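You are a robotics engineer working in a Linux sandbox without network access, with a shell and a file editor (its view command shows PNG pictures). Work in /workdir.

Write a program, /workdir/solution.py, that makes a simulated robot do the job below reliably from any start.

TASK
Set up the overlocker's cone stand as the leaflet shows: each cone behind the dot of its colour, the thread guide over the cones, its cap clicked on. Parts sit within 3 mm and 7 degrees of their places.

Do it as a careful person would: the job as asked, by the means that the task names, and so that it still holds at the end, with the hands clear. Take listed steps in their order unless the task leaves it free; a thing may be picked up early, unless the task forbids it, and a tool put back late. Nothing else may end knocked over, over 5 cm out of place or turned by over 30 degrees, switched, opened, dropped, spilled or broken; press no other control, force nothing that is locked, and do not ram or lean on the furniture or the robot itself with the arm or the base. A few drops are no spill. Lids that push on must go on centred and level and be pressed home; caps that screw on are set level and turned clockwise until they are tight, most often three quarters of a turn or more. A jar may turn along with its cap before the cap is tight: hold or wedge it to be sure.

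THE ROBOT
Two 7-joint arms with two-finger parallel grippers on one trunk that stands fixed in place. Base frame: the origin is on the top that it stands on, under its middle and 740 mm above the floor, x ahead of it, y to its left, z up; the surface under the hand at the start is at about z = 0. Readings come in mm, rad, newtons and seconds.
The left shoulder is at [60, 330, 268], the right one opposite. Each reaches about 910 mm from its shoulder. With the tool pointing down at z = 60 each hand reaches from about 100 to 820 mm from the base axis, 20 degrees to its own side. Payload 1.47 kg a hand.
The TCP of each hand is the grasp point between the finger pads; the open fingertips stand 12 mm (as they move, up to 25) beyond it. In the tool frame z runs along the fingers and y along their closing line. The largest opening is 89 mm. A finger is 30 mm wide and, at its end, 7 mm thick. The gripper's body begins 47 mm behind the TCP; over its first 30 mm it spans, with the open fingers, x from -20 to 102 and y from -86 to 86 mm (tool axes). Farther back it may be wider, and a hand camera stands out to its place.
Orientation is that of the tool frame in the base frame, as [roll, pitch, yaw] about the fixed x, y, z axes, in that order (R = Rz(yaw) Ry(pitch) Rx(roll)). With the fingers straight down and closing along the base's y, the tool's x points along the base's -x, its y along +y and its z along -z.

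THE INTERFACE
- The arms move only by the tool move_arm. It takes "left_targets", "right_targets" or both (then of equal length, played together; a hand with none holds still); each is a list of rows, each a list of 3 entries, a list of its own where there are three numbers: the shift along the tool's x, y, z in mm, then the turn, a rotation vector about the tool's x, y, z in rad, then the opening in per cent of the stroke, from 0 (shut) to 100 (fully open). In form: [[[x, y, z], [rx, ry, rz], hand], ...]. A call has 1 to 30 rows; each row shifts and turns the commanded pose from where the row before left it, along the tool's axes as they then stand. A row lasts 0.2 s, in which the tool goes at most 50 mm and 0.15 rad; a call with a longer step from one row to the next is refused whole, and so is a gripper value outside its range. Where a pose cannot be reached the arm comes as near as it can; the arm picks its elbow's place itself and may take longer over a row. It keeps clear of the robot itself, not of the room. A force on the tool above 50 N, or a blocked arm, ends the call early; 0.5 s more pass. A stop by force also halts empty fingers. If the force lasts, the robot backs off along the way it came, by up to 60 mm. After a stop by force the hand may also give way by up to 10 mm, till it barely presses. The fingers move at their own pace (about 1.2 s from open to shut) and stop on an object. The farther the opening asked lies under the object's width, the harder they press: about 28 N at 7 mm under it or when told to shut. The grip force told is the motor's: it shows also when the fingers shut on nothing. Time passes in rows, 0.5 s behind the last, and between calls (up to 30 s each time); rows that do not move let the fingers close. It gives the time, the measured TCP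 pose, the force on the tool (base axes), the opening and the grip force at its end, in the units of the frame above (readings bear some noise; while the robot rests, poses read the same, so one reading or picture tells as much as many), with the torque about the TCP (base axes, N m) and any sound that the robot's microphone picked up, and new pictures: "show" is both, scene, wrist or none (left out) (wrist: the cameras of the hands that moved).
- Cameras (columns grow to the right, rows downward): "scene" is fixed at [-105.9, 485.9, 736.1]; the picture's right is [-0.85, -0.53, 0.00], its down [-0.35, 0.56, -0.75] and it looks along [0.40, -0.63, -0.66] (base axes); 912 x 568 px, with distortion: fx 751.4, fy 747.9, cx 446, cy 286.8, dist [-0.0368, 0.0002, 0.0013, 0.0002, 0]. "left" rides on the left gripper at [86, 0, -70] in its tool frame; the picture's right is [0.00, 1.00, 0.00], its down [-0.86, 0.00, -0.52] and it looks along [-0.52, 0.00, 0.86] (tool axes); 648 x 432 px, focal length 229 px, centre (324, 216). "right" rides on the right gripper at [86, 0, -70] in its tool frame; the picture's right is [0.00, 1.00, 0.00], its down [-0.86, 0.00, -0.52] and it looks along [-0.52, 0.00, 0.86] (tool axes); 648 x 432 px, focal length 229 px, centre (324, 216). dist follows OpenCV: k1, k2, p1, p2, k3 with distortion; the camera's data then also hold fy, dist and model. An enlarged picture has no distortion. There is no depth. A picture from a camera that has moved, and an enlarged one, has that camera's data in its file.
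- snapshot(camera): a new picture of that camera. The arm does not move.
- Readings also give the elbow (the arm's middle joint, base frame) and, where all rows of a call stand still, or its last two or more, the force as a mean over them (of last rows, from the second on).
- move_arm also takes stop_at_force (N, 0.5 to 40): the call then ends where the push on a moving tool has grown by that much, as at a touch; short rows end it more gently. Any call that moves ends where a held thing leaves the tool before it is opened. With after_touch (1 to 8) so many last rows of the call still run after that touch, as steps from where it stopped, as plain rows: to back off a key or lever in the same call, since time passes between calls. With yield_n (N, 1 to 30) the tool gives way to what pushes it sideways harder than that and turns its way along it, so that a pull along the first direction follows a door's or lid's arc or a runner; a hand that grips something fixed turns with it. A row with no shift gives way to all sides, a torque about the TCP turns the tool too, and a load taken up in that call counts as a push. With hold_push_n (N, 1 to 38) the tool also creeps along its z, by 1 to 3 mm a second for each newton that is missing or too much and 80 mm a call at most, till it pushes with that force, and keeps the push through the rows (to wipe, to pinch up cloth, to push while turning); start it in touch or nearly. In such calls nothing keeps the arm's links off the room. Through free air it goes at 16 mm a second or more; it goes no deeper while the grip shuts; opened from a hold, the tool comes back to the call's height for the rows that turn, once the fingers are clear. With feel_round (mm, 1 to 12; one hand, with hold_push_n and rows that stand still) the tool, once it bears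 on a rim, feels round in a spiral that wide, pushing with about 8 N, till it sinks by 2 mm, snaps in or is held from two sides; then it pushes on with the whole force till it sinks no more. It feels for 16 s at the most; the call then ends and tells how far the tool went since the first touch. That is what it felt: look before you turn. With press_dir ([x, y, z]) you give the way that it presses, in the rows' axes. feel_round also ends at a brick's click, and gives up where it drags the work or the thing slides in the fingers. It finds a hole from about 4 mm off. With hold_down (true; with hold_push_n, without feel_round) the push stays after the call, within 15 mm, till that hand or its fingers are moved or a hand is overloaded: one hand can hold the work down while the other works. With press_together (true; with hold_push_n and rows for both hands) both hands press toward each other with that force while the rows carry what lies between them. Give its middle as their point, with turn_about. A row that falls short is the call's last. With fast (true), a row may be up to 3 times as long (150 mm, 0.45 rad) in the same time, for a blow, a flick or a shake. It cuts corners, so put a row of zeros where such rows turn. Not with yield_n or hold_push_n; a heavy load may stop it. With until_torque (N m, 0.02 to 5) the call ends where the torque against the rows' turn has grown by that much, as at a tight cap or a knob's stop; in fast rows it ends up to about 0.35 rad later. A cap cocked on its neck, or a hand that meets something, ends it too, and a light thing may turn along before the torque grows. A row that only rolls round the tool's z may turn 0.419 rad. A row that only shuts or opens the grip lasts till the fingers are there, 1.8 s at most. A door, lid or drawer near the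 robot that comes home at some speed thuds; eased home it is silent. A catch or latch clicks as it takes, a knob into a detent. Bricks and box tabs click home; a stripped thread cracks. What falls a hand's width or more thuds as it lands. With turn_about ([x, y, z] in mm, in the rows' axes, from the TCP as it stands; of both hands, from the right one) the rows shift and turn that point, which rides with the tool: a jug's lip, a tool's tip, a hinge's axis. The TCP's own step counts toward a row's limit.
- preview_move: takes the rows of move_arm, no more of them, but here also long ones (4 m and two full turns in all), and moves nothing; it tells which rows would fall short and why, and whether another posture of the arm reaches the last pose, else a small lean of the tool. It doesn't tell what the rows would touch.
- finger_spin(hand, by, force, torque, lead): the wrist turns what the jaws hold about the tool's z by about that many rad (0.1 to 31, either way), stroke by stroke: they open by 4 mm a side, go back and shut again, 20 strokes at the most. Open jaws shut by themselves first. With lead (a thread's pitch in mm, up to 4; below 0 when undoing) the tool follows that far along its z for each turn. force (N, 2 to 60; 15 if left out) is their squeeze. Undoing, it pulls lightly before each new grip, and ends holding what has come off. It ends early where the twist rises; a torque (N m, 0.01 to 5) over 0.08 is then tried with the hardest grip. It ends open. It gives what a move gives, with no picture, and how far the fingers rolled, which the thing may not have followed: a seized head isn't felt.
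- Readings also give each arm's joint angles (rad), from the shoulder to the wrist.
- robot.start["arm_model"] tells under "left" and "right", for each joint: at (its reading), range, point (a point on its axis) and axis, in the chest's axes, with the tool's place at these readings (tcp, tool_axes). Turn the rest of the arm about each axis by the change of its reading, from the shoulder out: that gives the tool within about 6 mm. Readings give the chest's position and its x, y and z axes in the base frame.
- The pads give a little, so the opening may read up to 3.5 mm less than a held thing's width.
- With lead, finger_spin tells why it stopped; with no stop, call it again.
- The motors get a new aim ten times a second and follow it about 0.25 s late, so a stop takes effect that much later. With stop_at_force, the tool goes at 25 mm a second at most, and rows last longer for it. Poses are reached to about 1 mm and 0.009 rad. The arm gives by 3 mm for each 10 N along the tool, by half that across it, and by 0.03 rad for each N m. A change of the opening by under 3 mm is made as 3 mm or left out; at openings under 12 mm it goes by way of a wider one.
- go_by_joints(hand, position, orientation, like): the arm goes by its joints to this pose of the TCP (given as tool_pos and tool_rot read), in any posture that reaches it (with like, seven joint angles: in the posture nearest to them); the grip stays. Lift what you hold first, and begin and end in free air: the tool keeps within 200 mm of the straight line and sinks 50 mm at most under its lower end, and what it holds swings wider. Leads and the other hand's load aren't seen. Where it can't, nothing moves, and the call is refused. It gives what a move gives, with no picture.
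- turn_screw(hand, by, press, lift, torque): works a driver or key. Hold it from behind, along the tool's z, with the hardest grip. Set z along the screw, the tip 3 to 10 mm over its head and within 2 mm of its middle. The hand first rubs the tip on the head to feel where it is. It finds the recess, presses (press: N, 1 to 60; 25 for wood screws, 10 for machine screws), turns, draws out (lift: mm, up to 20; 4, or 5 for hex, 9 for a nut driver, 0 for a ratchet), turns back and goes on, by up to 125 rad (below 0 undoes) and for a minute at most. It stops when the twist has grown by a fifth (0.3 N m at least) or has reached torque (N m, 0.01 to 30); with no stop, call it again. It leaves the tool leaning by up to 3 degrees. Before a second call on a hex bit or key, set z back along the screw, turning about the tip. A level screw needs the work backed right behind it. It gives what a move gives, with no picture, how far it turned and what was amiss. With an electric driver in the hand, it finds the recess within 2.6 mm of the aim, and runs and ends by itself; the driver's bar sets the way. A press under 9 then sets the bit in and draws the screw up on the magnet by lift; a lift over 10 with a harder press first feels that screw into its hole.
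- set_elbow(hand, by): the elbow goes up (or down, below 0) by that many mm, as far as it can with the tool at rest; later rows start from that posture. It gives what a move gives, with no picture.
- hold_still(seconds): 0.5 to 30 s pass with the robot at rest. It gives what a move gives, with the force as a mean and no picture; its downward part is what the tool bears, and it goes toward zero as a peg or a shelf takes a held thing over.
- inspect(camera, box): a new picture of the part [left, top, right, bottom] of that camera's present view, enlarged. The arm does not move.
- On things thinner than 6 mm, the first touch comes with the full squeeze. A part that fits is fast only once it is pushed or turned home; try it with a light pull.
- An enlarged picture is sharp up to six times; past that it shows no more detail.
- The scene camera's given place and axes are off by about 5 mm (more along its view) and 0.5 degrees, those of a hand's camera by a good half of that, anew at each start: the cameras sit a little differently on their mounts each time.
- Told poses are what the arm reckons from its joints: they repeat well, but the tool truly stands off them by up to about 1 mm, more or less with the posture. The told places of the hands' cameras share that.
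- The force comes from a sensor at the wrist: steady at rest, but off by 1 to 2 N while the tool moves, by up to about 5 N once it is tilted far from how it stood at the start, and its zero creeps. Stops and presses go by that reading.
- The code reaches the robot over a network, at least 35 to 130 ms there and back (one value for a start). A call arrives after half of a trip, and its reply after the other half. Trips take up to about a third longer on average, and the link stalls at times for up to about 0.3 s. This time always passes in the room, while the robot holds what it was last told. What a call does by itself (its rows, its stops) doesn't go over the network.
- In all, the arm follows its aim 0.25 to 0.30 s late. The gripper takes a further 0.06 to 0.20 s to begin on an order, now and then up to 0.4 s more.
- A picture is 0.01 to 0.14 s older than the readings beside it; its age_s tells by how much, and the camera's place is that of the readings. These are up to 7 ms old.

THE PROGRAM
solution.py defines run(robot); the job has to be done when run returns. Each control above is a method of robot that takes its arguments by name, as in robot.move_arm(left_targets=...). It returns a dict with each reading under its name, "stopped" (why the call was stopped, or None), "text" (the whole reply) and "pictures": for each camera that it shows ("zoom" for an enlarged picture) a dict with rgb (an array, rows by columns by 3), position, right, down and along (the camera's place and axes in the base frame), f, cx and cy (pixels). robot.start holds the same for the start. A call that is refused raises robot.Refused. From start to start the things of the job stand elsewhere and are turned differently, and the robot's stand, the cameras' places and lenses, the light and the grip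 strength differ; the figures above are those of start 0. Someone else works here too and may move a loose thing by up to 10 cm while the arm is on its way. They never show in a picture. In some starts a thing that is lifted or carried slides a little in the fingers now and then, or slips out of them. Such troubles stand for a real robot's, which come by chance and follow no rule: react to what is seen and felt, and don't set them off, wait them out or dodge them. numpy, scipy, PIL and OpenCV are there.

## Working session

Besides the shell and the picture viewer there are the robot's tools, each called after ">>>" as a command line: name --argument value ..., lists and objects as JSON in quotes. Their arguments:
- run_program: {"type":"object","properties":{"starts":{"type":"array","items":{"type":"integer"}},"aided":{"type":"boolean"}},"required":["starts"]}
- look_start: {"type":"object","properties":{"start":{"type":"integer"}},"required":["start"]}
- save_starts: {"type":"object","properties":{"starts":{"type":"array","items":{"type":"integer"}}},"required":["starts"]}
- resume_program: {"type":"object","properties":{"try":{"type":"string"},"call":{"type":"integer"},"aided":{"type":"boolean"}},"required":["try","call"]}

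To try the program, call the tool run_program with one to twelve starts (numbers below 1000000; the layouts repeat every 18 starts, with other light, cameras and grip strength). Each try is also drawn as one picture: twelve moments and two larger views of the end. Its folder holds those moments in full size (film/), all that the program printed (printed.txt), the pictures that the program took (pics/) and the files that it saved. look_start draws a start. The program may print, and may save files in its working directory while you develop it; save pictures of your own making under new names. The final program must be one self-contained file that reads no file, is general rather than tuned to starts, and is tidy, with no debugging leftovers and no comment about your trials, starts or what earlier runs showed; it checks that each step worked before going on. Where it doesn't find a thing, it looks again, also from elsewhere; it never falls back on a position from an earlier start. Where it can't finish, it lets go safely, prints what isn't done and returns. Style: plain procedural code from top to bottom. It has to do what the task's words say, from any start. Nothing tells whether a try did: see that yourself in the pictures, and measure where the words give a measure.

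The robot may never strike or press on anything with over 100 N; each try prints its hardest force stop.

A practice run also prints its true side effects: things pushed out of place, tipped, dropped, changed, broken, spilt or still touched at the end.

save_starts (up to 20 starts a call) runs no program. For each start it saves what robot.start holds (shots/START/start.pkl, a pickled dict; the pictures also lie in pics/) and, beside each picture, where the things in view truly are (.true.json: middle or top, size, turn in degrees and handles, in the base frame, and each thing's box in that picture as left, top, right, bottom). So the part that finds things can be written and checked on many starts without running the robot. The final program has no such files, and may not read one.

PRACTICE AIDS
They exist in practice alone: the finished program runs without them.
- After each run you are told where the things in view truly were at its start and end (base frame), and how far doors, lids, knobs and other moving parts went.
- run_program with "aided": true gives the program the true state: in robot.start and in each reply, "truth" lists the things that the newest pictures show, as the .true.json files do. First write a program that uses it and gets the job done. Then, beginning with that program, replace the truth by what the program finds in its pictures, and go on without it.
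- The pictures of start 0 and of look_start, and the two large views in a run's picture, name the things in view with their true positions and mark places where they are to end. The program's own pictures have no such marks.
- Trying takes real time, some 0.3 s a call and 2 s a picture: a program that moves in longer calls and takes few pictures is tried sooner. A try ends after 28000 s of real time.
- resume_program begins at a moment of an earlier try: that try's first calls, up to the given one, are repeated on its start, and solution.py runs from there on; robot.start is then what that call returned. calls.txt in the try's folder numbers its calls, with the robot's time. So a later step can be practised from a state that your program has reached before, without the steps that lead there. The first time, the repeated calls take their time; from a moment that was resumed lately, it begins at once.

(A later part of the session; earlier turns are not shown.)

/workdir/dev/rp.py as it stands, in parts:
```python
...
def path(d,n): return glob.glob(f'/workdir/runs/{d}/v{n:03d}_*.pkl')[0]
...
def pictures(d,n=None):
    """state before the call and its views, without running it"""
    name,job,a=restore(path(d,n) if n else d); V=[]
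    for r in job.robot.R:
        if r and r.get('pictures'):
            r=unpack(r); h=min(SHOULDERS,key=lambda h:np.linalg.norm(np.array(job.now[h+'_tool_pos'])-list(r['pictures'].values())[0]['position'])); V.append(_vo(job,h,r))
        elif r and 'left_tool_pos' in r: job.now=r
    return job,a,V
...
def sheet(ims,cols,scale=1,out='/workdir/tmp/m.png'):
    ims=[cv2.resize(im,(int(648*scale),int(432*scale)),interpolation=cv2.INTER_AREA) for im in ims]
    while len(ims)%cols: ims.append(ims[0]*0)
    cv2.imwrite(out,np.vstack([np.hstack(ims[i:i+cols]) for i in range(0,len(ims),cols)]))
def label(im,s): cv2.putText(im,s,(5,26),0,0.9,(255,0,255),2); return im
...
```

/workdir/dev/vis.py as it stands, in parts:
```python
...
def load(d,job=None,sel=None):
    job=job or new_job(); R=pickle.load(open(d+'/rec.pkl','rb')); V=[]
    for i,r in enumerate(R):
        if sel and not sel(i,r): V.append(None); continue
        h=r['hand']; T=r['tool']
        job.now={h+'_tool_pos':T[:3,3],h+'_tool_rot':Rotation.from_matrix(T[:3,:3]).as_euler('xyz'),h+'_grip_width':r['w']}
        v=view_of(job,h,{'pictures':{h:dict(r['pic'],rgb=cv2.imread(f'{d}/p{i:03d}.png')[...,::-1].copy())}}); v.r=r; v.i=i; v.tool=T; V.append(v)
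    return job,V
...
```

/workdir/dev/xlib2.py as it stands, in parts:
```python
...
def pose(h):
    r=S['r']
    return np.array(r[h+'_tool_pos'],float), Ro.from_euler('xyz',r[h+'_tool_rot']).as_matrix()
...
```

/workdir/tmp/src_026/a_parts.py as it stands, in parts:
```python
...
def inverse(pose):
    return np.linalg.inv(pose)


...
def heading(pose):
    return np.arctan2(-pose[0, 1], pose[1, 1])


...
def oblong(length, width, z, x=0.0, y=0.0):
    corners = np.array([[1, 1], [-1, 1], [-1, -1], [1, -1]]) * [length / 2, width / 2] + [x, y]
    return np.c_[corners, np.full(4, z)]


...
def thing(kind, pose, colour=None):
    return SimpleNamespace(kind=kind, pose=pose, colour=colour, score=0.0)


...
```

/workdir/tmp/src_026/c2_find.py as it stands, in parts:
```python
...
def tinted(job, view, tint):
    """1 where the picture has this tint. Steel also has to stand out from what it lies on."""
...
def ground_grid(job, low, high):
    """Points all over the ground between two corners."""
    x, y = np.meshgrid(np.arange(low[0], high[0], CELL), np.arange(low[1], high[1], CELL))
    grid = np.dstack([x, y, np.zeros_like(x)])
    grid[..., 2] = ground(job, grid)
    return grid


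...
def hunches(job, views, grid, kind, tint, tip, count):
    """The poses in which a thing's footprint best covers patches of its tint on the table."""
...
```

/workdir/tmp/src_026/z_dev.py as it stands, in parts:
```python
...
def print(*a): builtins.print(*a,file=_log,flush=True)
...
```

```bash
cd /workdir && awk '/== felt 0/,0' runs/027_start77/log.txt | cut -c1-200 | grep -v '^   #' | head -50;  awk '/== cap/,0' runs/027_start80/log.txt | cut -c1-200 | grep -v '^   #'
```

```text
== felt 0 real 520 cpu 58
 take felt(37,-570,5) s0.52 right cost 6 flip True put toollean 0.01 pitch -0.00
  v024 look_again [0s] 
  v025 measure_loose [0s] felt(37,-571,5) s0.65 d [-0.7 -0.8 -0.1] r [ 0.1  0.5 -0. ] True ERR [-0.2 -1.1  0. ] tilt 0/0
felt 1: it slipped out of the fingers
  v026 look_around [3s] +felt(268,-269,36) s0.61 TRUE (115, -434, 5)/0 (239, -612, 14)/0 (267, -269, 36)/180 (350, -523, 14)/0
 take felt(239,-609,14) s0.61 right cost 18 flip True put toollean 0.01 pitch -0.00
  v027 look_again [0s] 
  v028 measure_loose [0s] felt(239,-612,14) s0.62 d [ 0.7 -2.6 -0.2] r [-0.3  0.8 -0. ] True ERR [ 0.4 -0.  -0.2] tilt 1/0
#230 REFUSED go_by_joints it found no way there; nothing moved [ 256.4 -313.7  254. ]
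  v029 measure_grip [0s] d [-0.1 -0.1 -1.8] r [-0.4 -0.3 -0.1] s0.71 ERR [ 0.4  0.3 -1.2] tilt 1/1
  v030 measure_seat [0s] d [ 1.3 -0.6 -0.1] r [ 0.1  0.2 -0.1] s['0.65', '0.74']
  v031 sits [0s] felt(259,-313,35) s0.40 d [1.  0.9 0. ] r [-0.2  0.3  0. ] True ERR [ 1.8  1.6 -5.6] tilt 0/12 TRUE [257, -315, 41]
== felt 1 real 632 cpu 63
 take felt(350,-524,13) s0.64 right cost 17 flip True put toollean 0.00 pitch -0.00
  v032 look_again [0s] 
  v033 measure_loose [0s] felt(351,-523,13) s0.69 d [ 0.9  0.5 -0. ] r [-0.6 -0.1  0. ] True ERR [ 0.7 -0.1 -0.5] tilt 0/0
#260 REFUSED go_by_joints it found no way there; nothing moved [ 258.1 -238.6  254. ]
  v034 measure_grip [0s] d [ 0.7 -0.1 -0.8] r [ 0.4 -0.2  0.1] s0.72 ERR [ 0.8 -0.2 -1.1] tilt 1/1
  v035 measure_seat [0s] d [-0.5  0.1 -0. ] r [-0.5  0.2  0.1] s['0.66', '0.71']
  v036 sits [0s] felt(259,-235,35) s0.46 d [ 1.6  2.8 -0. ] r [-0.9  0.1  0.1] True ERR [ 2.3  1.5 -8.5] tilt 1/13 TRUE [257, -237, 44]
== felt 2 real 685 cpu 64
 take felt(115,-433,5) s0.67 right cost 41 flip False stop [ 230.5 -461.     8.7] L0.0 toollean 0.55 pitch -0.55
  v037 look_again [0s] 
  v038 measure_loose [0s] felt(114,-434,5) s0.73 d [-0.8 -1.1 -0. ] r [-0.9 -0.2  0. ] True ERR [-0.7 -0.1  0.2] tilt 0/0
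  v039 measure_grip [0s] d [-0.1 -0.2 -1.7] r [ 0.5 -0.  -0.4] s0.75 ERR [ 0.1  0.2 -0.7] tilt 0/1
 take felt(231,-461,14) s0.00 right cost 0 flip True put toollean 0.00 pitch -0.00
  v040 look_again [0s] 
  v041 measure_loose [0s] felt(231,-462,14) s0.65 d [-0.7 -0.8  0.1] r [0.2 0.4 0. ] True ERR [-0.1  0.  -0.3] tilt 0/0
  v042 measure_grip [0s] d [ 0.6 -0.4 -1.1] r [-0.3  0.2 -0.1] s0.78 ERR [ 0.2  0.  -1.4] tilt 0/0
  v043 measure_seat [0s] d [ 0.3 -0.  -0. ] r [ 0.3 -0.6 -0.1] s['0.72', '0.74']
  v044 sits [0s] felt(258,-162,35) s0.76 d [-0.7  0.5 -0.1] r [-0.  -0.3  0.1] True ERR [ 0.7  0.5 -0.5] tilt 1/0 TRUE [257, -162, 36]
== felt 3 real 779 cpu 66
  v045 survey [7s]  TRUE (267, -269, 36)/180
  v046 survey [7s]  TRUE (267, -269, 36)/180
  v047 survey [7s] +felt(276,-263,46) s0.30 TRUE (267, -269, 36)/180
  v048 survey [7s]  TRUE (267, -269, 36)/180
Not done: felt 4, holder 1, holder 2, holder 3, holder 4, cone 1, cone 2, cone 3, cone 4, thick mast 1, thin mast 1, guide 1, cap 1
== cap 0 real 1351 cpu 78
 take cap(568,-793,17) L0.52 s0.57 right cost 77 flip False stop [ 435.5 -526.3    9.7] L0.0 toollean 0.41 pitch 0.80
  v114 look_again [0s] -cap(568,-793,17) L0.52 s0.57
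  v115 survey [16s] +cap(280,-199,42) L1.57 s0.56
  v116 survey [18s] +cap(411,-596,23) s0.61
 take cap(411,-596,23) s0.61 right cost 9 flip False put toollean 0.01 pitch -0.00
  v117 look_again [0s] 
  v118 measure_loose [0s] cap(410,-598,23) s0.60 d [-0.4 -1.5  0. ] r [ 0.5 -0.4 -0. ] True
  v119 measure_grip [0s] d [ 1.4  0.  -2.6] r [-0.1  2.1 -0. ] s0.78
  v120 measure_seat [0s] d [-0.5 -0.9 -0. ] r [ 0.5 -1.9  0.1] s['0.72']
  v121 sits [0s] cap(300,-199,270) s0.78 d [-0.2  0.5  0.2] r [ 1.   0.9 -0. ] True
The cone stand is set up.
```

```bash
cd /workdir && export OMP_NUM_THREADS=1 OPENBLAS_NUM_THREADS=1 && cat > dev/t3.py <<'EOF'
exec(open('/workdir/dev/rp.py').read())
ims=[]
for arg in sys.argv[1:]:
    d,ns=arg.split(':')
    for n in map(int,ns.split(',')):
        job,a,V=pictures(d,n); im=V[0].rgb[...,::-1]; im=(255*(im/255.)**0.6).astype(np.uint8)
        ims.append(label(im.copy(),d[-2:]+' '+path(d,n).split('/')[-1][:-4]))
sheet(ims,3,0.8)
EOF
python3 dev/t3.py 027_start79:123,124,125,138,141,143 027_start80:118,119,120; grep -c . runs/027_start79/log.txt; grep 'mast(.*\(sits\|True\)' runs/027_start79/log.txt | tail -3 | cut -c1-200
```

```text
1138
  v101 sits [0s] thick mast(307,-200,84) s0.74 d [1.1 0.1 0. ] r [-0.7  0.1 -0.1] True
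  v103 measure_loose [0s] thin mast(356,-355,51) s0.70 d [ 0.8 -0.5 -0.1] r [0.7 0.2 4.3] True
  v114 sits [0s] thin mast(306,-200,197) s0.66 d [ 0.2 -0.1 -0. ] r [-0.1 -0.1  0.3] True
```

View /workdir/tmp/m.png

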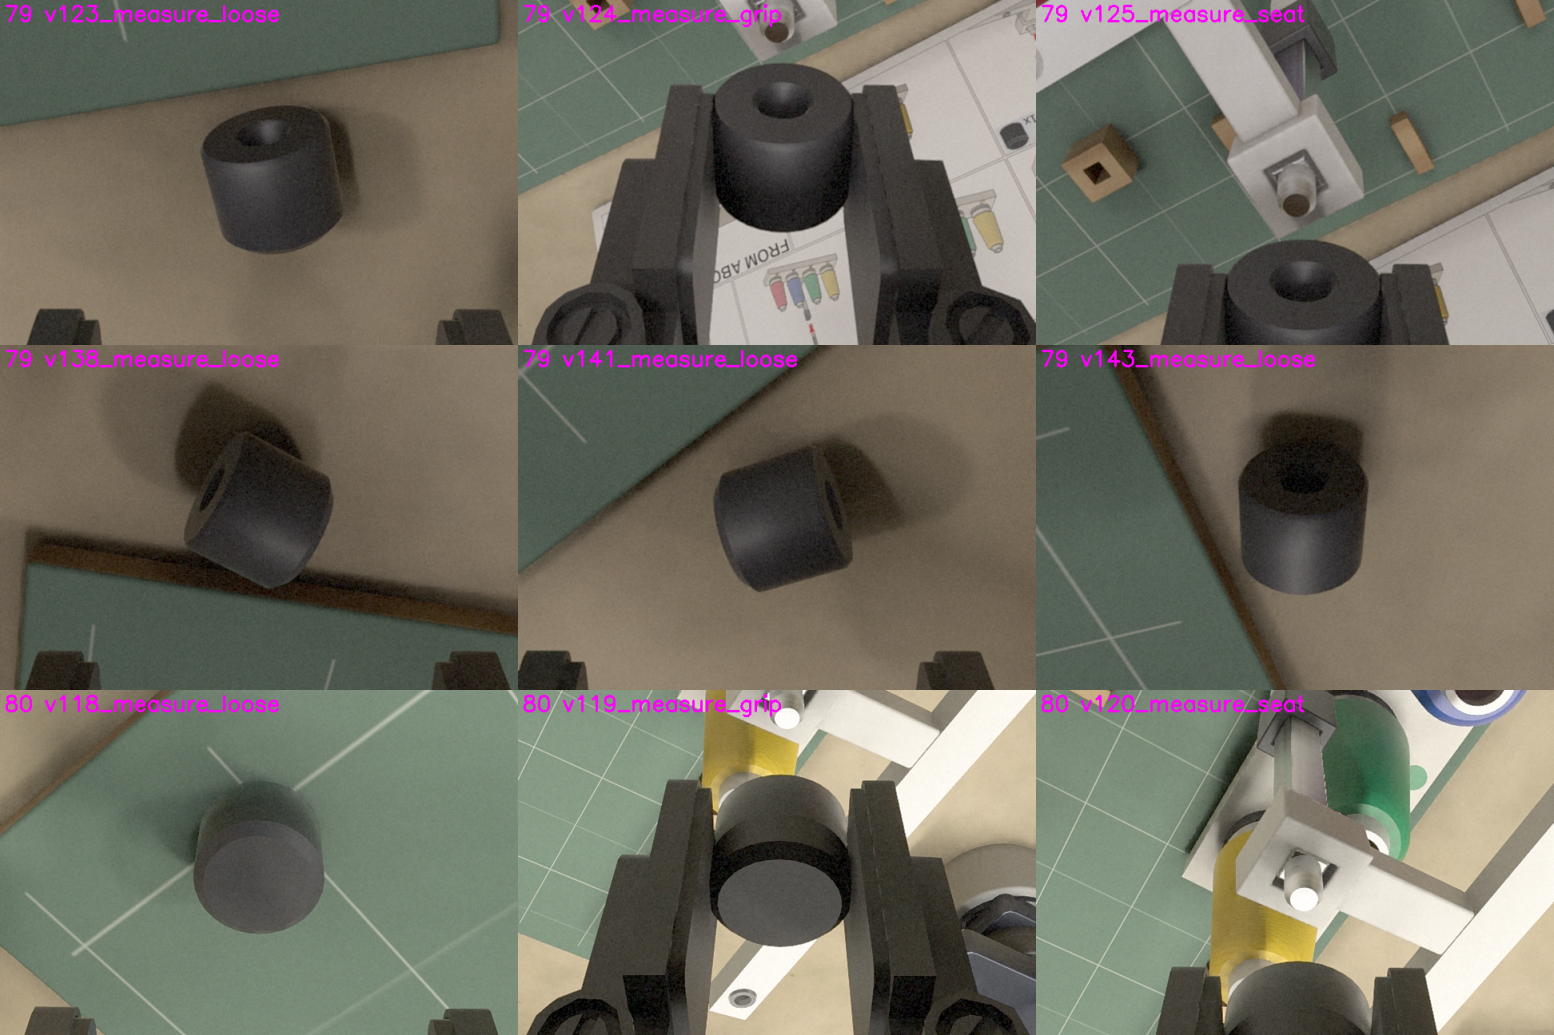

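```bash
cd /workdir && export OMP_NUM_THREADS=1 OPENBLAS_NUM_THREADS=1 && cat dev/recal.py; cat dev/mock.py
```

```text
exec(open('/workdir/dev/rp.py').read())
take_note=lambda *a:None
for d in sys.argv[1:]:
    job,a,V,out=replay(d,1)
    pickle.dump(job.mounts,open(f'/workdir/tmp/mounts_{d}.pkl','wb'))
    V=V[2:]
    for v in V: v.edges={}; v.tints={}
    job.robot=None; pickle.dump((job,V),open(f'/workdir/tmp/bear_{d}.pkl','wb'))
"""kinematic mock with stubbed vision: mock.py START [cover KIND N]"""
import sys,os,pickle,json,time,numpy as np
from scipy.spatial.transform import Rotation as Ro
for f in 'a_parts b_motion c1_fit c2_find c3_look d_plan e_job'.split(): exec(compile(open(f'/workdir/src/{f}.py').read(),f,'exec'),globals())
np.set_printoptions(precision=1,suppress=True,linewidth=200)
NAMES={'spool pin':'pin','felt cushion':'felt','cone holder':'holder'}
def start_of(i):
    s=pickle.load(open(f'/workdir/shots/{i}/start.pkl','rb'))
    s['truth']=sum([json.load(open(f'/workdir/shots/{i}/pics/000_{c}.true.json'))['things'] for c in ('scene','left','right')],[]); return s
class R:
    Refused=KeyError
    def __init__(x,s): x.start=s; x.cur=dict(s,stopped=None,text=''); x.job=None
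    def go_by_joints(x,hand,position,orientation,like):
        x.cur=dict(x.cur,**{hand+'_tool_pos':position,hand+'_tool_rot':orientation,hand+'_joint angles':like}); return x.cur
    def move_arm(x,**k):
        h='left' if 'left_targets' in k else 'right'; p=np.array(x.cur[h+'_tool_pos']); M=Ro.from_euler('xyz',x.cur[h+'_tool_rot']).as_matrix()
        assert len(k[h+'_targets'])<=30
        for d,r,o in k[h+'_targets']:
            assert np.linalg.norm(d)<=50 and np.linalg.norm(r)<=.15 and 0<=o<=100
            p=p+M@d; M=M@Ro.from_rotvec(r).as_matrix()
        json.dumps(k)
        x.cur=dict(x.cur,**{h+'_tool_pos':list(p),h+'_tool_rot':list(Ro.from_matrix(M).as_euler('xyz')),h+'_grip_width':max(o*.892,HANDLING[x.job.wanted[0]].width if x.job.wanted else 0),h+'_gripper_force':20,'heard':'snap'}); return x.cur
    def hold_still(x,**k): return x.cur
    def preview_move(x,**k): return {'text':'every row is in reach'}
def get_bearings(job):
    job.robot.job=job; truth=job.robot.start['truth']; pins=[t['centre'] for t in truth if t['name']=='spool pin']
    x=pins[0][0]; y=[p[1] for p in pins]; y0=min((0,50,100,150,200,300),key=lambda d:sum(min(abs(v-d-17-52*k) for k in range(4)) for v in y))
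    job.plate=thing('plate',shift(x+25,y0-200,9)); job.mat=thing('mat',shift(x+100.8,y0-200,0)); job.dots=COLOURS
    job.built+=[job.mat,job.plate,thing('rack',shift(x,y0+95,9)),thing('tall block',shift(x+175,y0-35,9)),thing('low block',shift(x+125,y0-355,9)),thing('rests',shift(x+205,y0-200,9))]
    job.clutter=np.array([[x+288+d,y0+v,30+2*d] for d in range(0,60,15) for v in range(-400,1,15)],float)
    job.things+=[thing('thick mast',shift(x+175,y0-35,9)),thing('thin mast',shift(x+125,y0-355,9)),thing('guide',shift(x+205,y0-200,21)),thing('cap',shift(x+190,y0-560,9))]+[thing('pin',shift(x,y0+17+52*k,9)) for k in range(4)]
    for t in truth:
        k=NAMES.get(t['name'],'cone' if 'overlock cone' in t['name'] else None)
        if k and k!='pin':
            o=thing(k,shift(*t['centre'])@shift(z=-HANDLING[k].height/2),t['name'].split()[0] if k=='cone' else None)
            if not any(p.kind==k and apart(p.pose,o.pose)<10 for p in job.things): job.things.append(o)
    for k,c,n in PARTS:
        for j in range(n-sum((t.kind,t.colour)==(k,c) for t in job.things)): job.things.append(thing(k,shift(x+160,y0-480+j*60+(k=='holder')*520,9),c))
    take_stock(job)
look_again=measure_loose=sits=lambda *a:True
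measure_grip=measure_seat=look_around=survey=lambda *a:None
_take=take
def show(plan): return ' '.join(map(str,(plan.item.kind,middle(plan.item),'L%.1f h%.1f'%(lean(plan.item.pose),heading(plan.item.pose)),plan.hand,'cost %.0f'%plan.cost,'flip',plan.take.flipped,'put' if plan.put else 'stop %s L%.1f'%(plan.stop[:3,3],lean(plan.stop)),'toollean %.2f pitch %.2f'%(np.pi-lean(plan.take.tool),np.arctan2(-plan.grip[0,2],-plan.grip[2,2])))))
def take(job,plan):
    if len(sys.argv)<3: print(' take',show(plan))
    return _take(job,plan)
_fit=fit_part; TM=[]
def fit_part(job,kind,slot):
    if len(sys.argv)>2 and kind in sys.argv[2].split(',') and slot==(2 if kind in('pin','holder','cone','felt') else 0):
        rng=np.random.default_rng(1); col=job.dots[slot] if kind=='cone' else None; seat=seat_of(job,kind,slot); job.barred=[]
        it=[t for t in job.things if (t.kind,t.colour)==(kind,col)][0]; keep=it.pose; res=[]
        while len(res)<int(sys.argv[3]):
            p=np.array([job.plate.pose[0,3]+rng.uniform(-160,230),job.plate.pose[1,3]+rng.uniform(-450,450),0]); p[2]=ground(job,p[None])[0]
            tip=rng.choice([t for t in RESTS.get(kind,[0]) if t>1] or [0]); it.pose=shift(*p)@turn(z=rng.uniform(0,6.3))@resting(kind,tip); take_stock(job)
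            P=moved(it.pose,SKINS[kind]); O=np.vstack([q for i,q in job.skins if i is not it]+[COLUMN*[62,62,1]+[60,y,0] for y in(330,-330)])[::3]
            if np.linalg.norm(P[::4,None,:2]-O[:,:2],axis=2).min()<4 or np.ptp(ground(job,P))>0 or min(radius(h,it.pose) for h in SHOULDERS)<70: continue
            t=time.time(); take_stock(job); plan=plan_part(job,[it],seat); res.append("none" if not plan else plan.stops); TM.append(time.time()-t)
            if not plan or len(sys.argv)>4: print('  %.1fs'%(time.time()-t),show(plan) if plan else ('NONE',kind,middle(it),'L%.1f h%.1f'%(lean(it.pose),heading(it.pose)),'gap %.0f'%np.linalg.norm(P[::4,None,:2]-O[:,:2],axis=2).min()))
        print(kind,{k:res.count(k) for k in set(res)},"tmax %.0f"%max(TM)); it.pose=keep
    return _fit(job,kind,slot)
t=time.time(); run(R(start_of(int(sys.argv[1])))); print('%.0fs'%(time.time()-t))
```

```bash
cd /workdir && export OMP_NUM_THREADS=1 OPENBLAS_NUM_THREADS=1 && rm -rf runs/028_* && (python3 dev/recal.py 027_start74 027_start75 027_start76 027_start77 & python3 dev/recal.py 027_start78 027_start79 027_start80 027_start83; wait) && cat > dev/t_mat.py <<'EOF'
exec(open('/workdir/dev/rp.py').read())
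for f in sorted(glob.glob('/workdir/tmp/bear_*.pkl')):
    job,V=pickle.load(open(f,'rb')); job.things=[]; t=time.time()
    rel=lambda p:(inverse(job.plate.pose)@p)[:3,3]
    old=job.mat.pose; job.built=[job.plate]; table=job.table; job.table=np.float32(oblong(*np.ptp(REACH, axis=0), 0, *np.mean(REACH, axis=0))[:, :2])
    P=hunches(job,V,ground_grid(job,*REACH),'mat','olive',0,2)
    m=thing('mat',P[0]); s=fit(V,m,[job.plate],m.pose,(3,3,0.1,0,0,0.01),(20,20,0))
    print(f[-15:-4],rel(old),[rel(p) for p in P[::2]],rel(m.pose),'%.2f %.3f %.1fs'%(s,heading(m.pose),time.time()-t),table.min(axis=0),table.max(axis=0))
EOF
python3 dev/t_mat.py
```

```text
025_start63 [75.1 -2.5 -9.8] [array([75.7, -2.1, -9.1]), array([ 75.7, -44.1,  -9.1])] [75.2 -2.  -9.4] 0.54 -0.001 2.9s [[ -66. -793.]] [[741. 389.]]
025_start64 [74.1  3.4 -9.4] [array([72.9,  0.6, -9.2]), array([ 73. , -41.4,  -8.9])] [73.8 -1.4 -9.5] 0.45 -0.002 2.9s [[ -66. -790.]] [[738. 392.]]
025_start65 [75.3  2.9 -9.2] [array([75.9, -1.9, -9. ]), array([ 75.9, -61.9,  -8.8])] [74.9 -0.1 -9.3] 0.59 0.000 2.6s [[ -72. -493.]] [[738. 689.]]
025_start66 [75.  -2.6 -8.9] [array([75.8, -1.4, -8.4]), array([ 75.9, -46.4,  -8.3])] [74.7 -2.4 -8.7] 0.55 -0.003 2.5s [[ -69. -793.]] [[744. 386.]]
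025_start68 [74.6 -2.9 -8.9] [array([76.2,  0.2, -8.9]), array([ 76.2, -35.8,  -8.9])] [74.7 -0.2 -9.2] 0.55 -0.001 2.4s [[ -69. -694.]] [[738. 515.]]
025_start69 [74.6 -3.9 -8.8] [array([75.8, -0.4, -8.3]), array([ 76. , -42.4,  -8.2])] [74.4 -1.5 -8.6] 0.53 -0.002 2.6s [[ -63. -742.]] [[741. 443.]]
025_start72 [74.1 -0.8 -9. ] [array([74.9, -1.4, -8.7]), array([ 74.9, -46.4,  -8.7])] [74.6 -1.6 -8.9] 0.53 -0.001 2.4s [[-114. -796.]] [[669. 386.]]
025_start73 [74.7 -4.2 -9.5] [array([74.7,  0.7, -8.6]), array([ 74.7, -44.3,  -8.6])] [74.2 -2.8 -8.9] 0.49 -0.001 2.5s [[-114.  -718.7]] [[504.5 389. ]]
027_start74 [75.1  1.3 -9.2] [array([75.8,  0. , -9.1]), array([ 75.9, -42. ,  -9. ])] [75.4 -0.6 -9.4] 0.51 -0.000 2.3s [[-111. -649.]] [[738. 575.]]
027_start75 [ 74.9 116.4  -8.8] [array([75.9, -2. , -8.6]), array([ 75.9, -41. ,  -8.6])] [75.2 -0.2 -8.7] 0.57 -0.001 2.4s [[ -66. -796.]] [[741.  431.6]]
027_start76 [75.   1.9 -9.5] [array([73.8,  1.3, -9.6]), array([ 73.9, -31.7, -10. ])] [74.8  0.5 -9.9] 0.63 -0.000 2.4s [[ -69. -790.]] [[738. 392.]]
027_start77 [74.8  0.1 -9.5] [array([76.1,  1.6, -8.8]), array([ 76.1, -43.4,  -8.7])] [74.9  0.6 -9.1] 0.60 -0.002 2.5s [[ -69. -793.]] [[738. 392.]]
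027_start78 [75.1  1.3 -9.1] [array([75.9, -3.1, -8.7]), array([ 76. , -87.1,  -8. ])] [75.3  0.7 -9.1] 0.53 -0.002 2.5s [[-102. -595.]] [[738. 590.]]
027_start79 [75.6  4.7 -9.4] [array([74.5, -1.6, -8.5]), array([ 74.7, -82.6,  -8. ])] [75.4 -0.4 -8.7] 0.44 -0.003 2.4s [[ -75. -790.]] [[735. 392.]]
027_start80 [76.6 -0.7 -9.1] [array([76.2, -1.9, -9.2]), array([ 76.3, -43.9,  -9.5])] [76.5 -0.7 -9.3] 0.48 0.002 2.4s [[ -75. -793.]] [[735. 392.]]
027_start83 [75.2  2.1 -8.8] [array([76.4,  1. , -8.8]), array([ 76.3, -62. ,  -8.3])] [75.6  1.5 -9.1] 0.58 -0.001 2.3s [[ -78. -490.]] [[735. 692.]]
```

```bash
cd /workdir && export OMP_NUM_THREADS=1 OPENBLAS_NUM_THREADS=1 && cat > dev/t4.py <<'EOF'
exec(open('/workdir/dev/rp.py').read())
for f in sorted(glob.glob('/workdir/tmp/bear_*.pkl')):
    job,V=pickle.load(open(f,'rb')); c=job.clutter-job.plate.pose[:3,3]
    print(f[-15:-4],len(c),c.min(axis=0),c.max(axis=0),job.table[:,0,0].max()-job.plate.pose[0,3])
job,V=pickle.load(open('/workdir/tmp/bear_025_start73.pkl','rb'))
ims=[]
for v in V[:3]: ims+=[v.rgb[...,::-1].copy(),np.repeat(tinted(job,v,'table')[...,None]*255,3,2).astype(np.uint8)]
sheet(ims,2,0.7)
EOF
python3 dev/t4.py
```

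```text
025_start63 508 [ 264.7 -320.2   10.9] [408.7 195.8 240.9] 483.72118438336423
025_start64 597 [ 240.9 -320.5   10.6] [408.9 195.5 240.6] 480.8639053390021
025_start65 542 [ 252.9 -223.8   11. ] [408.9 328.2 241. ] 480.90980045279656
025_start66 489 [ 264.8 -175.5   11.2] [408.8 328.5 241.2] 486.7885865788782
025_start68 556 [ 241.1 -227.9   10.7] [409.1 312.1 240.7] 481.10741524704684
025_start69 519 [ 264.8 -225.7   11.7] [420.8 326.3 241.7] 483.8243535528803
025_start72 642 [ 230.9 -307.4   11. ] [410.9 256.6 241. ] 461.910699929982
025_start73 575 [ 242.7 -320.3   11.2] [410.7 231.7 241.2] 297.1949948347109
027_start74 543 [ 252.8 -327.1   10.8] [408.8 152.9 240.8] 480.81234828824347
027_start75 514 [ 264.8 -248.1   10.7] [408.8 291.9 240.7] 483.787151558985
027_start76 537 [ 241.7 -236.1   10.1] [409.7 303.9 240.1] 481.73751478250256
027_start77 540 [ 241.  -319.5   11.1] [409.  184.5 241.1] 481.0394044264843
027_start78 511 [ 264.9 -243.1   11. ] [408.9 284.9 241. ] 480.9173013015772
027_start79 569 [ 230.4 -319.7   11.2] [410.4 172.3 241.2] 479.4462896508661
027_start80 630 [ 241.2 -308.2   10.7] [409.2 279.8 240.7] 478.19533405896203
027_start83 542 [ 253.3 -212.    10.9] [409.3 304.  240.9] 478.3208682198898
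```

View /workdir/tmp/m.png

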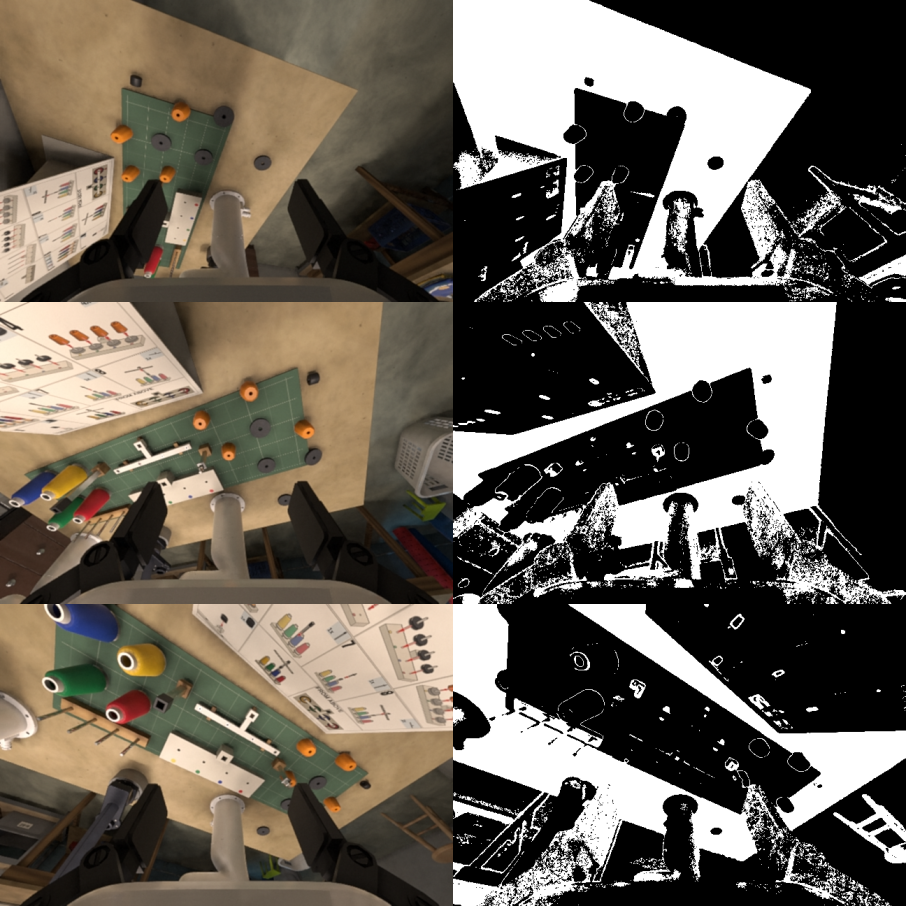

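```bash
cd /workdir && for f in runs/02[1-7]_*/log.txt; do grep -n -B3 'left the tool' $f | grep -v 'REFUSED\|preview' | cut -c1-120 | awk -v f=$(basename $(dirname $f)) '{print f, $0}'; grep -A12 'left the tool' $f | grep 'look_around' | cut -c1-150; done | cut -c1-160 | head -90
```

```text
021_start53 253-   #278 419s r m [ 232.1 -479.    53.1] F [-0.3 -0.1  0.4] w 67.1 0.2    
021_start53 254-   #279 420s r m [ 232.8 -479.5   33.5] F [-0.2  0.1  0.4] w 67.1 0.1 [6]   
021_start53 255-   #280 421s r m [ 232.8 -479.4   33.9] F [-0.1  0.1  1.4] w 48.9 10.1    
021_start53 256:   #281 422s r m [ 232.5 -479.5   46.1] F [0.  0.  0.3] w 49.1 0.1 [12]  stopped in row 3 (right hand): the held thi
  v042 look_around [4s] +felt(232,-479,13) L0.09 s0.51
022_start54 222-   #236 341s r m [ 188.3 -492.7   87.1] F [ 0.   0.4 -0.2] w 47.6 5.6    
022_start54 223-  v034 measure_grip [0s] d [-2.2 -0.   0.2] r [0.  5.6 0.1] s0.57
022_start54 224-   #238 342s r m [ 189.2 -492.4   70.4] F [-0.3  0.2 -0.4] w 47.6 5.4    
022_start54 225:   #239 345s r m [ 189.8 -492.8   45.1] F [0.1 0.7 2.8] w 45.2 0.2 [3]  stopped in row 10 (right hand): the held thi
022_start54 --
022_start54 243-   #264 386s r m [  38.9 -581.7   44.4] F [-0.1  0.3 -0.3] w 68.0 0.2    
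022_start54 244-   #265 387s r m [  38.8 -582.    25.1] F [ 0.3  0.6 -0.1] w 68.0 0.0 [6]   
022_start54 245-   #266 389s r m [  38.9 -582.    25.4] F [0.6 0.7 0.7] w 50.0 2.6    
022_start54 246:   #267 391s r m [  38.9 -582.1   53.2] F [ 0.2  0.3 -0.4] w 49.3 0.1 [12]  stopped in row 6 (right hand): the held 
022_start54 --
022_start54 267-   #295 434s r m [  37.5 -583.    52.7] F [ 0.   0.7 -0.3] w 50.0 2.5 [12]   
022_start54 268-   #296 436s r m [  37.5 -582.6  254. ] F [ 0.2  0.5 -0.6] w 50.0 1.8    
022_start54 269-   #297 438s r J [ 279.3 -423.3  253.6] F [ 0.1  0.7 -0.1] w 50.0 2.3  [-0.1 -0.3 -0.3  2.3  3.1 -1.2  0.1]  
022_start54 270:   #298 440s r J [ 261.3 -224.5  254.3] F [ 0.3  0.1 -0.2] w 49.0 0.1  [ 0.8 -0.3 -0.2  2.3  3.1 -1.2  1.2] stopped 
  v035 look_around [4s] +felt(179,-493,14) s0.51
  v038 look_around [3s] +felt(38,-583,6) s0.58
  v041 look_around [3s] +felt(272,-280,14) s0.53
022_start56 231-   #249 377s r m [ 265.5 -343.7   52.7] F [-0.7 -0.5 -0.2] w 68.0 0.0    
022_start56 232-   #250 379s r m [ 265.2 -343.3   33.3] F [-0.8 -0.5  0. ] w 68.0 0.1 [6]   
022_start56 233-   #251 381s r m [ 265.5 -343.4   33.8] F [-2.7 -0.7  7.2] w 44.6 14.5    
022_start56 234:   #252 381s r m [ 265.5 -343.2   36.6] F [-0.3 -0.4 -0.3] w 50.0 7.6 [12]  stopped in row 1 (right hand): the held 
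022_start56 235-felt 3: it slipped out of the fingers
022_start56 236:   #253 383s r m [ 265.8 -343.9  147. ] F [-0.6 -0.4  0.1] w 49.0 0.0   stopped in row 3 (right hand): the held thin
022_start56 --
022_start56 254-   #278 420s r m [ 263.5 -342.5   53.8] F [-0.6 -0.6  0. ] w 68.0 0.1    
022_start56 255-   #279 421s r m [ 263.6 -342.4   34.2] F [-0.7 -0.6  0. ] w 68.0 0.1 [6]   
022_start56 256-   #280 423s r m [ 264.  -342.1   34.7] F [-0.5 -0.5 -0.1] w 47.9 15.7    
022_start56 257:   #281 424s r m [ 263.7 -342.1   40.1] F [-0.9 -0.6  0. ] w 50.4 5.1 [12]  stopped in row 2 (right hand): the held 
022_start56 --
022_start56 306-   #332 484s r m [ 231.8 -375.5   52.5] F [-0.6 -0.5  0. ] w 68.4 0.1    
022_start56 307-   #333 486s r m [ 231.3 -375.7   33.7] F [-0.7 -0.6  0.2] w 68.4 0.0 [6]   
022_start56 308-   #334 487s r m [ 231.4 -375.8   34. ] F [-1.1  0.   1.2] w 48.2 10.9    
022_start56 309:   #335 488s r m [ 231.4 -375.9   44.7] F [-0.8 -0.4  0. ] w 49.0 0.0 [12]  stopped in row 3 (right hand): the held 
022_start56 --
022_start56 354-felt 4: the right arm cannot go there
022_start56 355:   #388 546s r J [ 242.2 -368.9  261.9] F [-0.6 -0.6 -0.1] w 49.0 0.1  [ 0.1 -0.5 -0.2  2.4  3.  -1.2  1.6] stopped 
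  v040 look_around [3s] +felt(264,-343,12) L0.08 s0.47
  v051 look_around [3s] +felt(232,-376,13) s0.42
  v054 look_around [4s] +felt(246,-368,13) L0.08 s0.50
022_start57 248-   #258 384s r m [ 231.  -522.6   62.9] F [-0.3  0.5 -0.2] w 49.5 3.1 [12]   
022_start57 249-   #259 386s r m [ 230.3 -522.7  253.5] F [-0.1  0.5 -0.2] w 49.5 2.6    
022_start57 250-   #260 388s r J [ 344.7 -324.3  253.4] F [-0.1  0.3 -0.1] w 49.5 3.1  [ 0.6 -0.1 -0.5  2.1  3.1 -1.2  1.2]  
022_start57 251:   #261 390s r J [ 328.8 -199.9  252.2] F [-1.9  5.1 -0.3] w 48.3 0.0  [ 1.3 -0.1 -0.8  2.1  3.1 -1.2  1.7] stopped 
022_start57 --
022_start57 291-   #308 448s r m [ 265.8 -523.   253.6] F [-0.2  0.3  0.1] w 50.1 2.2    
022_start57 292-   #309 450s r J [ 356.9 -309.6  253.5] F [-0.2  0.5 -0.1] w 50.1 2.7  [ 0.1 -0.6  0.   2.5  0.   1.2  0.1]  
022_start57 293-   #310 452s r J [256.4 -85.7 253.1] F [ 0.1  0.4 -0.3] w 48.9 0.0  [ 0.9 -0.6  0.   2.5  0.   1.2 -0.3]  
022_start57 294:   #311 453s r m [256.7 -86.2 246.1] F [-0.2  0.6  0. ] w 48.9 0.1   stopped in row 1 (right hand): the held thing l
  v050 look_around [1s] +felt(257,-86,36) s0.66
025_start64 154-   #175 263s r m [ 336.4 -645.2   30.3] F [-0.4 -0.1  1.6] w 50.0 2.6    
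025_start64 155-   #176 265s r m [ 336.  -652.7   57.7] F [0.2 0.3 0.2] w 50.0 2.6 [12]   
025_start64 156-   #178 266s r m [ 336.  -652.3  254.3] F [0.  0.5 0.3] w 50.0 2.3    
025_start64 157:   #179 270s r J [ 316.4 -367.6  276.8] F [0.3 1.  0.8] w 48.2 0.0  [ 0.  -0.2 -0.1  2.1  3.1 -1.2 -0.8] stopped (ri
  v024 look_around [4s] -felt(299,-207,10) L0.36 s0.59 +felt(91,-501,5) s0.66 +felt(306,-195,12) L0.41 s0.42
025_start68 153-   #174 274s r m [  96.9 -466.8   44.7] F [ 0.3 -0.8 -0.6] w 68.1 0.0    
025_start68 154-   #175 276s r m [  96.8 -466.7   24.2] F [ 0.4 -0.3 -0.9] w 68.1 0.0 [6]   
025_start68 155-   #176 278s r m [  96.8 -467.    25.3] F [-0.4 -0.5  0.9] w 47.4 17.8    
025_start68 156:   #177 279s r m [  96.9 -466.9   29.4] F [ 0.5 -0.5 -0.6] w 53.3 1.0 [12]  stopped in row 2 (right hand): the held 
025_start68 --
025_start68 265-   #299 451s r m [ 231.1 -356.8   54.1] F [ 0.5 -0.8 -0.7] w 68.1 0.1    
025_start68 266-   #300 453s r m [ 231.5 -357.1   34.8] F [ 0.5 -0.7 -0.5] w 68.1 0.0 [6]   
025_start68 267-   #301 455s r m [ 231.4 -357.1   35.2] F [ 0.4 -0.5  0.4] w 48.8 8.7    
025_start68 268:   #302 456s r m [ 231.5 -357.1   42.8] F [ 0.6 -0.3 -0.6] w 58.5 0.1 [12]  stopped in row 2 (right hand): the held 
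025_start68 --
025_start68 577-   #630 907s r m [437.6 -99.9  48.3] F [ 0.  -0.6 -0.3] w 21.8 28.4    
025_start68 578-   #631 909s r m [439.1 -99.6  76.5] F [ 0.2 -0.6 -1. ] w 21.8 28.2 [12]   
025_start68 579-   #633 911s r m [ 438.9 -100.3  351.4] F [-0.1 -0.5 -1.2] w 21.8 28.1    
025_start68 580:   #634 913s r J [335.1 -94.5 356.6] F [-0.1 -0.4 -0.2] w 0.0 22.3  [ 0.7 -0.4  0.   2.1  0.   1.5 -2.4] stopped (ri
  v024 look_around [1s] +felt(97,-467,5) s0.64
  v045 look_around [3s] +felt(231,-358,14) s0.45
  v105 look_around [3s] +guide(358,-91,15) s0.60
025_start72 437-   #487 690s r m [371.7 144.7 106.9] F [ 0.9  0.7 -0.9] w 66.0 0.1 [6]   
025_start72 438-   #488 692s r m [371.7 144.7 106.8] F [ 1.   1.1 -0.7] w 45.6 26.7    
025_start72 439-   #489 694s r m [371.9 145.2 135.1] F [ 0.3  0.7 -1.5] w 45.6 27.3 [12]   
025_start72 440:   #491 696s r m [371.8 144.5 279.4] F [ 0.6  0.8 -0.7] w 0.0 12.8   stopped in row 4 (right hand): the held thing l
  v073 look_around [3s] +cone/b(375,149,62) s0.57
025_start73 219-   #244 339s r J [ 169.8 -651.9  253.1] F [-0.3 -0.5 -0.5] w 49.9 2.8  [-1.2  0.3  0.   1.7  3.1 -1.4  0.8]  
025_start73 220-   #245 341s r J [ 317.4 -486.1  253.3] F [ 0.2  0.1 -0.1] w 49.9 2.3  [-0.5  0.1  0.   1.9  3.  -1.3  1. ]  
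025_start73 221:   #246 343s r J [ 319.4 -290.1  253.4] F [-0.4  0.   0.6] w 48.9 0.0  [ 0.3 -0.1  0.   2.1  3.  -1.2  1.3] stopped 
025_start73 --
025_start73 294-   #329 443s r m [ 178.6 -428.8   53.1] F [-0.6  0.3  0.3] w 68.1 0.0    
025_start73 295-   #330 445s r m [ 179.  -429.    33.6] F [-0.7  0.4  0.3] w 68.1 0.1 [6]   
025_start73 296-   #331 446s r m [ 178.9 -429.    33.9] F [-0.7  0.4  0.9] w 49.9 2.6    
025_start73 297:   #332 447s r m [ 178.6 -428.9   51. ] F [-0.6  0.6 -0.1] w 48.4 0.1 [12]  stopped in row 4 (right hand): the held 
  v036 look_around [4s] -felt(250,-208,3) L0.39 s0.45 +felt(15,-531,5) s0.65 +felt(318,-295,24) L0.33 s0.35
```

```bash
cd /workdir && python3 - <<'EOF'
import re,glob,collections
N=collections.Counter(); S=collections.defaultdict(list)
for f in sorted(glob.glob('runs/02[2-7]_*/log.txt')):
    kind=None; first=False; ev=[]
    for l in open(f):
        m=re.match(r' take ([a-z ]+)',l)
        if m: kind=m[1]; first=True
        m=re.search(r'measure_grip \[\d+s\] d \[([^\]]*)\] r \[([^\]]*)\]',l)
        if m and first:
            first=False; d=[float(x) for x in m[1].split()]; N[kind]+=1
            if abs(d[2])>2.8 or abs(d[0])>3: S[kind].append((d[0],d[2])); ev.append('%s %.0f,%.0f'%(kind,d[0],d[2]))
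        if 'left the tool' in l: ev.append(kind.upper())
    print(f[5:16],ev)
print(N)
EOF
```

```text
022_start54 ['pin 1,-6', 'pin 2,-5', 'FELT', 'FELT', 'FELT', 'holder -0,-4']
022_start55 []
022_start56 ['FELT', 'FELT', 'FELT', 'felt -0,-5', 'FELT', 'FELT']
022_start57 ['FELT', 'FELT']
022_start58 []
022_start59 []
022_start60 []
022_start62 []
025_start63 ['thick mast 1,-3']
025_start64 ['FELT']
025_start65 ['holder -0,-5', 'holder -0,-4']
025_start66 []
025_start68 ['FELT', 'FELT', 'holder 1,-5', 'GUIDE']
025_start69 ['cap 2,-4']
025_start72 ['holder 2,-4', 'holder 1,-4', 'CONE', 'cap 1,-4']
025_start73 ['pin -0,4', 'FELT', 'FELT', 'felt -0,-5', 'cone 1,-6', 'thin mast -4,12']
027_start74 ['cone 1,-4']
027_start75 ['holder 0,4']
027_start76 ['holder 1,-6']
027_start77 ['FELT']
027_start78 ['holder 0,-4', 'cone 2,-3']
027_start79 ['felt 1,-4', 'felt 1,-4', 'felt 3,-3', 'felt 2,-4', 'holder 1,-4', 'cap -2,-5']
027_start80 ['FELT', 'FELT', 'felt -0,-4', 'holder 2,-3', 'cone 1,-8']
027_start83 []
Counter({'felt': 114, 'pin': 96, 'holder': 71, 'cone': 59, 'thin mast': 17, 'thick mast': 14, 'guide': 12, 'cap': 12})
```

```bash
cd /workdir && grep -B8 -A3 'did not close' runs/027_start80/log.txt | cut -c1-220 | head -30; grep -B8 -A22 'did not close' runs/027_start83/log.txt | cut -c1-220 | grep -v '^   #.* J' | head -70; awk '/== felt 3/,/== holder 0/' runs/027_start83/log.txt | grep -v '^   #' | cut -c1-200
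```

```text
   #170 261s r J [ 363.6 -459.9  369.9] F [-0.2 -0.4  0. ] w 29.4 0.0  [-1.6  0.1  1.3  1.6  3.1 -1.5  1.7]  
   #171 266s r J [ 212.1 -395.6  253.7] F [ 0.  -0.4  0.4] w 29.4 0.0  [-0.1 -0.6 -0.2  2.5  3.1 -1.2 -1.6]  
  v022 look_again [0s] 
   #174 267s r m [ 212.4 -395.3   93.7] F [-0.2 -0.3  0.4] w 67.5 0.0    
  v023 measure_loose [0s] felt(212,-398,16) s0.67 d [-0.8 -3.4  0.1] r [-3.7  0.8 -0. ] True ERR [-0.3 -0.4  2.2] tilt 1/0
   #176 268s r m [ 211.4 -397.1   55.5] F [-0.2 -0.2  0.3] w 67.5 0.0    
   #177 270s r m [ 212.  -397.3   35.7] F [-0.3 -0.3  0.5] w 67.5 0.1 [6]   
   #178 272s r m [ 211.8 -397.4   36.3] F [-0.2 -0.2  2.4] w 51.8 2.8   stopped in row 1 (right hand): the held thing left the tool; the commanded pose is now the 
felt 1: the fingers did not close on it as they should
   #180 274s r m [ 212.  -397.5   36.6] F [-0.1 -0.3  0.1] w 60.2 0.2    
   #182 276s r m [ 211.6 -396.9  253.7] F [ 0.3 -0.3  0. ] w 60.2 0.1    
   #183 277s r m [ 211.6 -396.9  253.6] F [ 0.3 -0.2  0.1] w 89.0 0.0    
  v038 look_again [0s] 
   #271 385s r m [ 138.5 -224.1   97.6] F [ 0.4 -0.2 -0.5] w 67.6 0.2    
  v039 measure_loose [0s] felt(136,-227,5) s0.72 d [-0.6 -1.   0. ] r [-0.1 -0.2  0. ] True ERR [ 0.2 -0.1  0.3] tilt 1/0
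   #273 386s r m [ 148.3 -213.4   55. ] F [ 0.5  0.  -0.3] w 67.6 0.1    
   #274 388s r m [ 138.4 -225.    28.8] F [ 0.5 -0.1  0. ] w 67.6 0.0 [6]   
   #275 389s r m [ 138.4 -225.    28.8] F [ 0.7  0.  -0.2] w 45.5 0.2    
felt 4: the fingers did not close on it as they should
   #277 392s r m [ 138.3 -225.2   29.2] F [ 0.7 -0.2 -0.3] w 59.5 0.0    
   #279 393s r m [ 137.6 -225.3  254.5] F [ 0.7  0.  -0.6] w 59.5 0.1    
   #280 395s r m [ 137.8 -225.1  254.5] F [ 0.6 -0.4 -0.3] w 88.9 0.1    
  v040 look_around [5s] -felt(136,-227,5) s0.72 +felt(144,-150,5) s0.59 TRUE (144, -150, 5)/0
 take felt(144,-150,5) s0.59 left cost 44 flip True put toollean 0.01 pitch -0.00
#298 REFUSED go_by_joints it found no way there; nothing moved [ 143.9 -150.2  253.7]
#302 REFUSED go_by_joints it found no way there; nothing moved [ 143.9 -150.2  253.7]
#303 preview left hand would fall short: row 3 (row 3: the arm would meet the other arm; short by 38.0 mm and 0.035 rad; another posture of the arm reaches the last pose)
#304 REFUSED go_by_joints it found no way there; nothing moved [ 143.9 -150.2  253.7]
#305 preview left hand would fall short: row 3 (row 3: the arm would meet the other arm; short by 10.0 mm and 0.017 rad; another posture of the arm reaches the last pose)
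felt 4: the left arm cannot go there
== felt 3 real 672 cpu 64
 take felt(137,-226,5) s0.63 right cost 45 flip False stop [ 298.3 -191.1    8.8] L0.0 toollean 0.54 pitch -0.55
  v038 look_again [0s] 
  v039 measure_loose [0s] felt(136,-227,5) s0.72 d [-0.6 -1.   0. ] r [-0.1 -0.2  0. ] True ERR [ 0.2 -0.1  0.3] tilt 1/0
felt 4: the fingers did not close on it as they should
  v040 look_around [5s] -felt(136,-227,5) s0.72 +felt(144,-150,5) s0.59 TRUE (144, -150, 5)/0
 take felt(144,-150,5) s0.59 left cost 44 flip True put toollean 0.01 pitch -0.00
#298 REFUSED go_by_joints it found no way there; nothing moved [ 143.9 -150.2  253.7]
#302 REFUSED go_by_joints it found no way there; nothing moved [ 143.9 -150.2  253.7]
#303 preview left hand would fall short: row 3 (row 3: the arm would meet the other arm; short by 38.0 mm and 0.035 rad; another posture of the arm reaches the last pose)
#304 REFUSED go_by_joints it found no way there; nothing moved [ 143.9 -150.2  253.7]
#305 preview left hand would fall short: row 3 (row 3: the arm would meet the other arm; short by 10.0 mm and 0.017 rad; another posture of the arm reaches the last pose)
felt 4: the left arm cannot go there
  v041 look_around [0s]  TRUE (144, -150, 5)/0
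 take felt(144,-150,5) s0.59 left cost 50 flip True put toollean 0.01 pitch -0.00
#324 REFUSED go_by_joints it found no way there; nothing moved [ 143.9 -150.2  253.7]
#328 REFUSED go_by_joints it found no way there; nothing moved [ 143.9 -150.2  253.7]
#329 preview left hand would fall short: row 8, 9, 10 (row 8: the arm would meet the other arm; short by 11.0 mm and 0.122 rad; another posture of the arm reaches the last pose)
#330 REFUSED go_by_joints it found no way there; nothing moved [ 143.9 -150.2  253.7]
#331 preview left hand would fall short: row 10 (row 10: the arm would meet the other arm; short by 6.0 mm and 0.07 rad; another posture of the arm reaches the last pose)
felt 4: the left arm cannot go there
  v042 look_around [0s]  TRUE (144, -150, 5)/0
 take felt(144,-150,5) s0.59 right cost 62 flip False stop [ 298.3 -191.1    8.8] L0.0 toollean 0.29 pitch -0.30
  v043 look_again [0s] 
  v044 measure_loose [0s] felt(144,-150,5) s0.70 d [ 0.1 -0.2  0.1] r [ 0.7  0.2 -0. ] True ERR [ 0.2 -0.4  0.3] tilt 1/0
  v045 measure_grip [0s] d [ 0.4 -0.1 -2.2] r [ 0.4  0.7 -0.2] s0.75 ERR [-0.7  0.9 -1.3] tilt 0/1
 take felt(298,-191,14) s0.00 right cost 9 flip False put toollean 0.00 pitch -0.00
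  v046 look_again [0s] 
  v047 measure_loose [0s] felt(297,-191,14) s0.67 d [-0.   0.9  0.2] r [0.  0.5 0. ] True ERR [-0.6 -0.2 -0. ] tilt 0/0
  v048 measure_grip [0s] d [-0.1 -0.3 -2.1] r [-0.2  0.  -0.1] s0.75 ERR [-0.1 -0.2 -1.9] tilt 1/1
  v049 measure_seat [0s] d [-0.1 -0.9  0. ] r [-0.3  0.2  0. ] s['0.67', '0.75']
  v050 sits [0s] felt(257,214,37) s0.73 d [-0.3 -1.  -0.1] r [-0.3 -0.1  0. ] True ERR [-0.1  0.4  0.5] tilt 0/0 TRUE [257, 214, 36]
== holder 0 real 869 cpu 74
```

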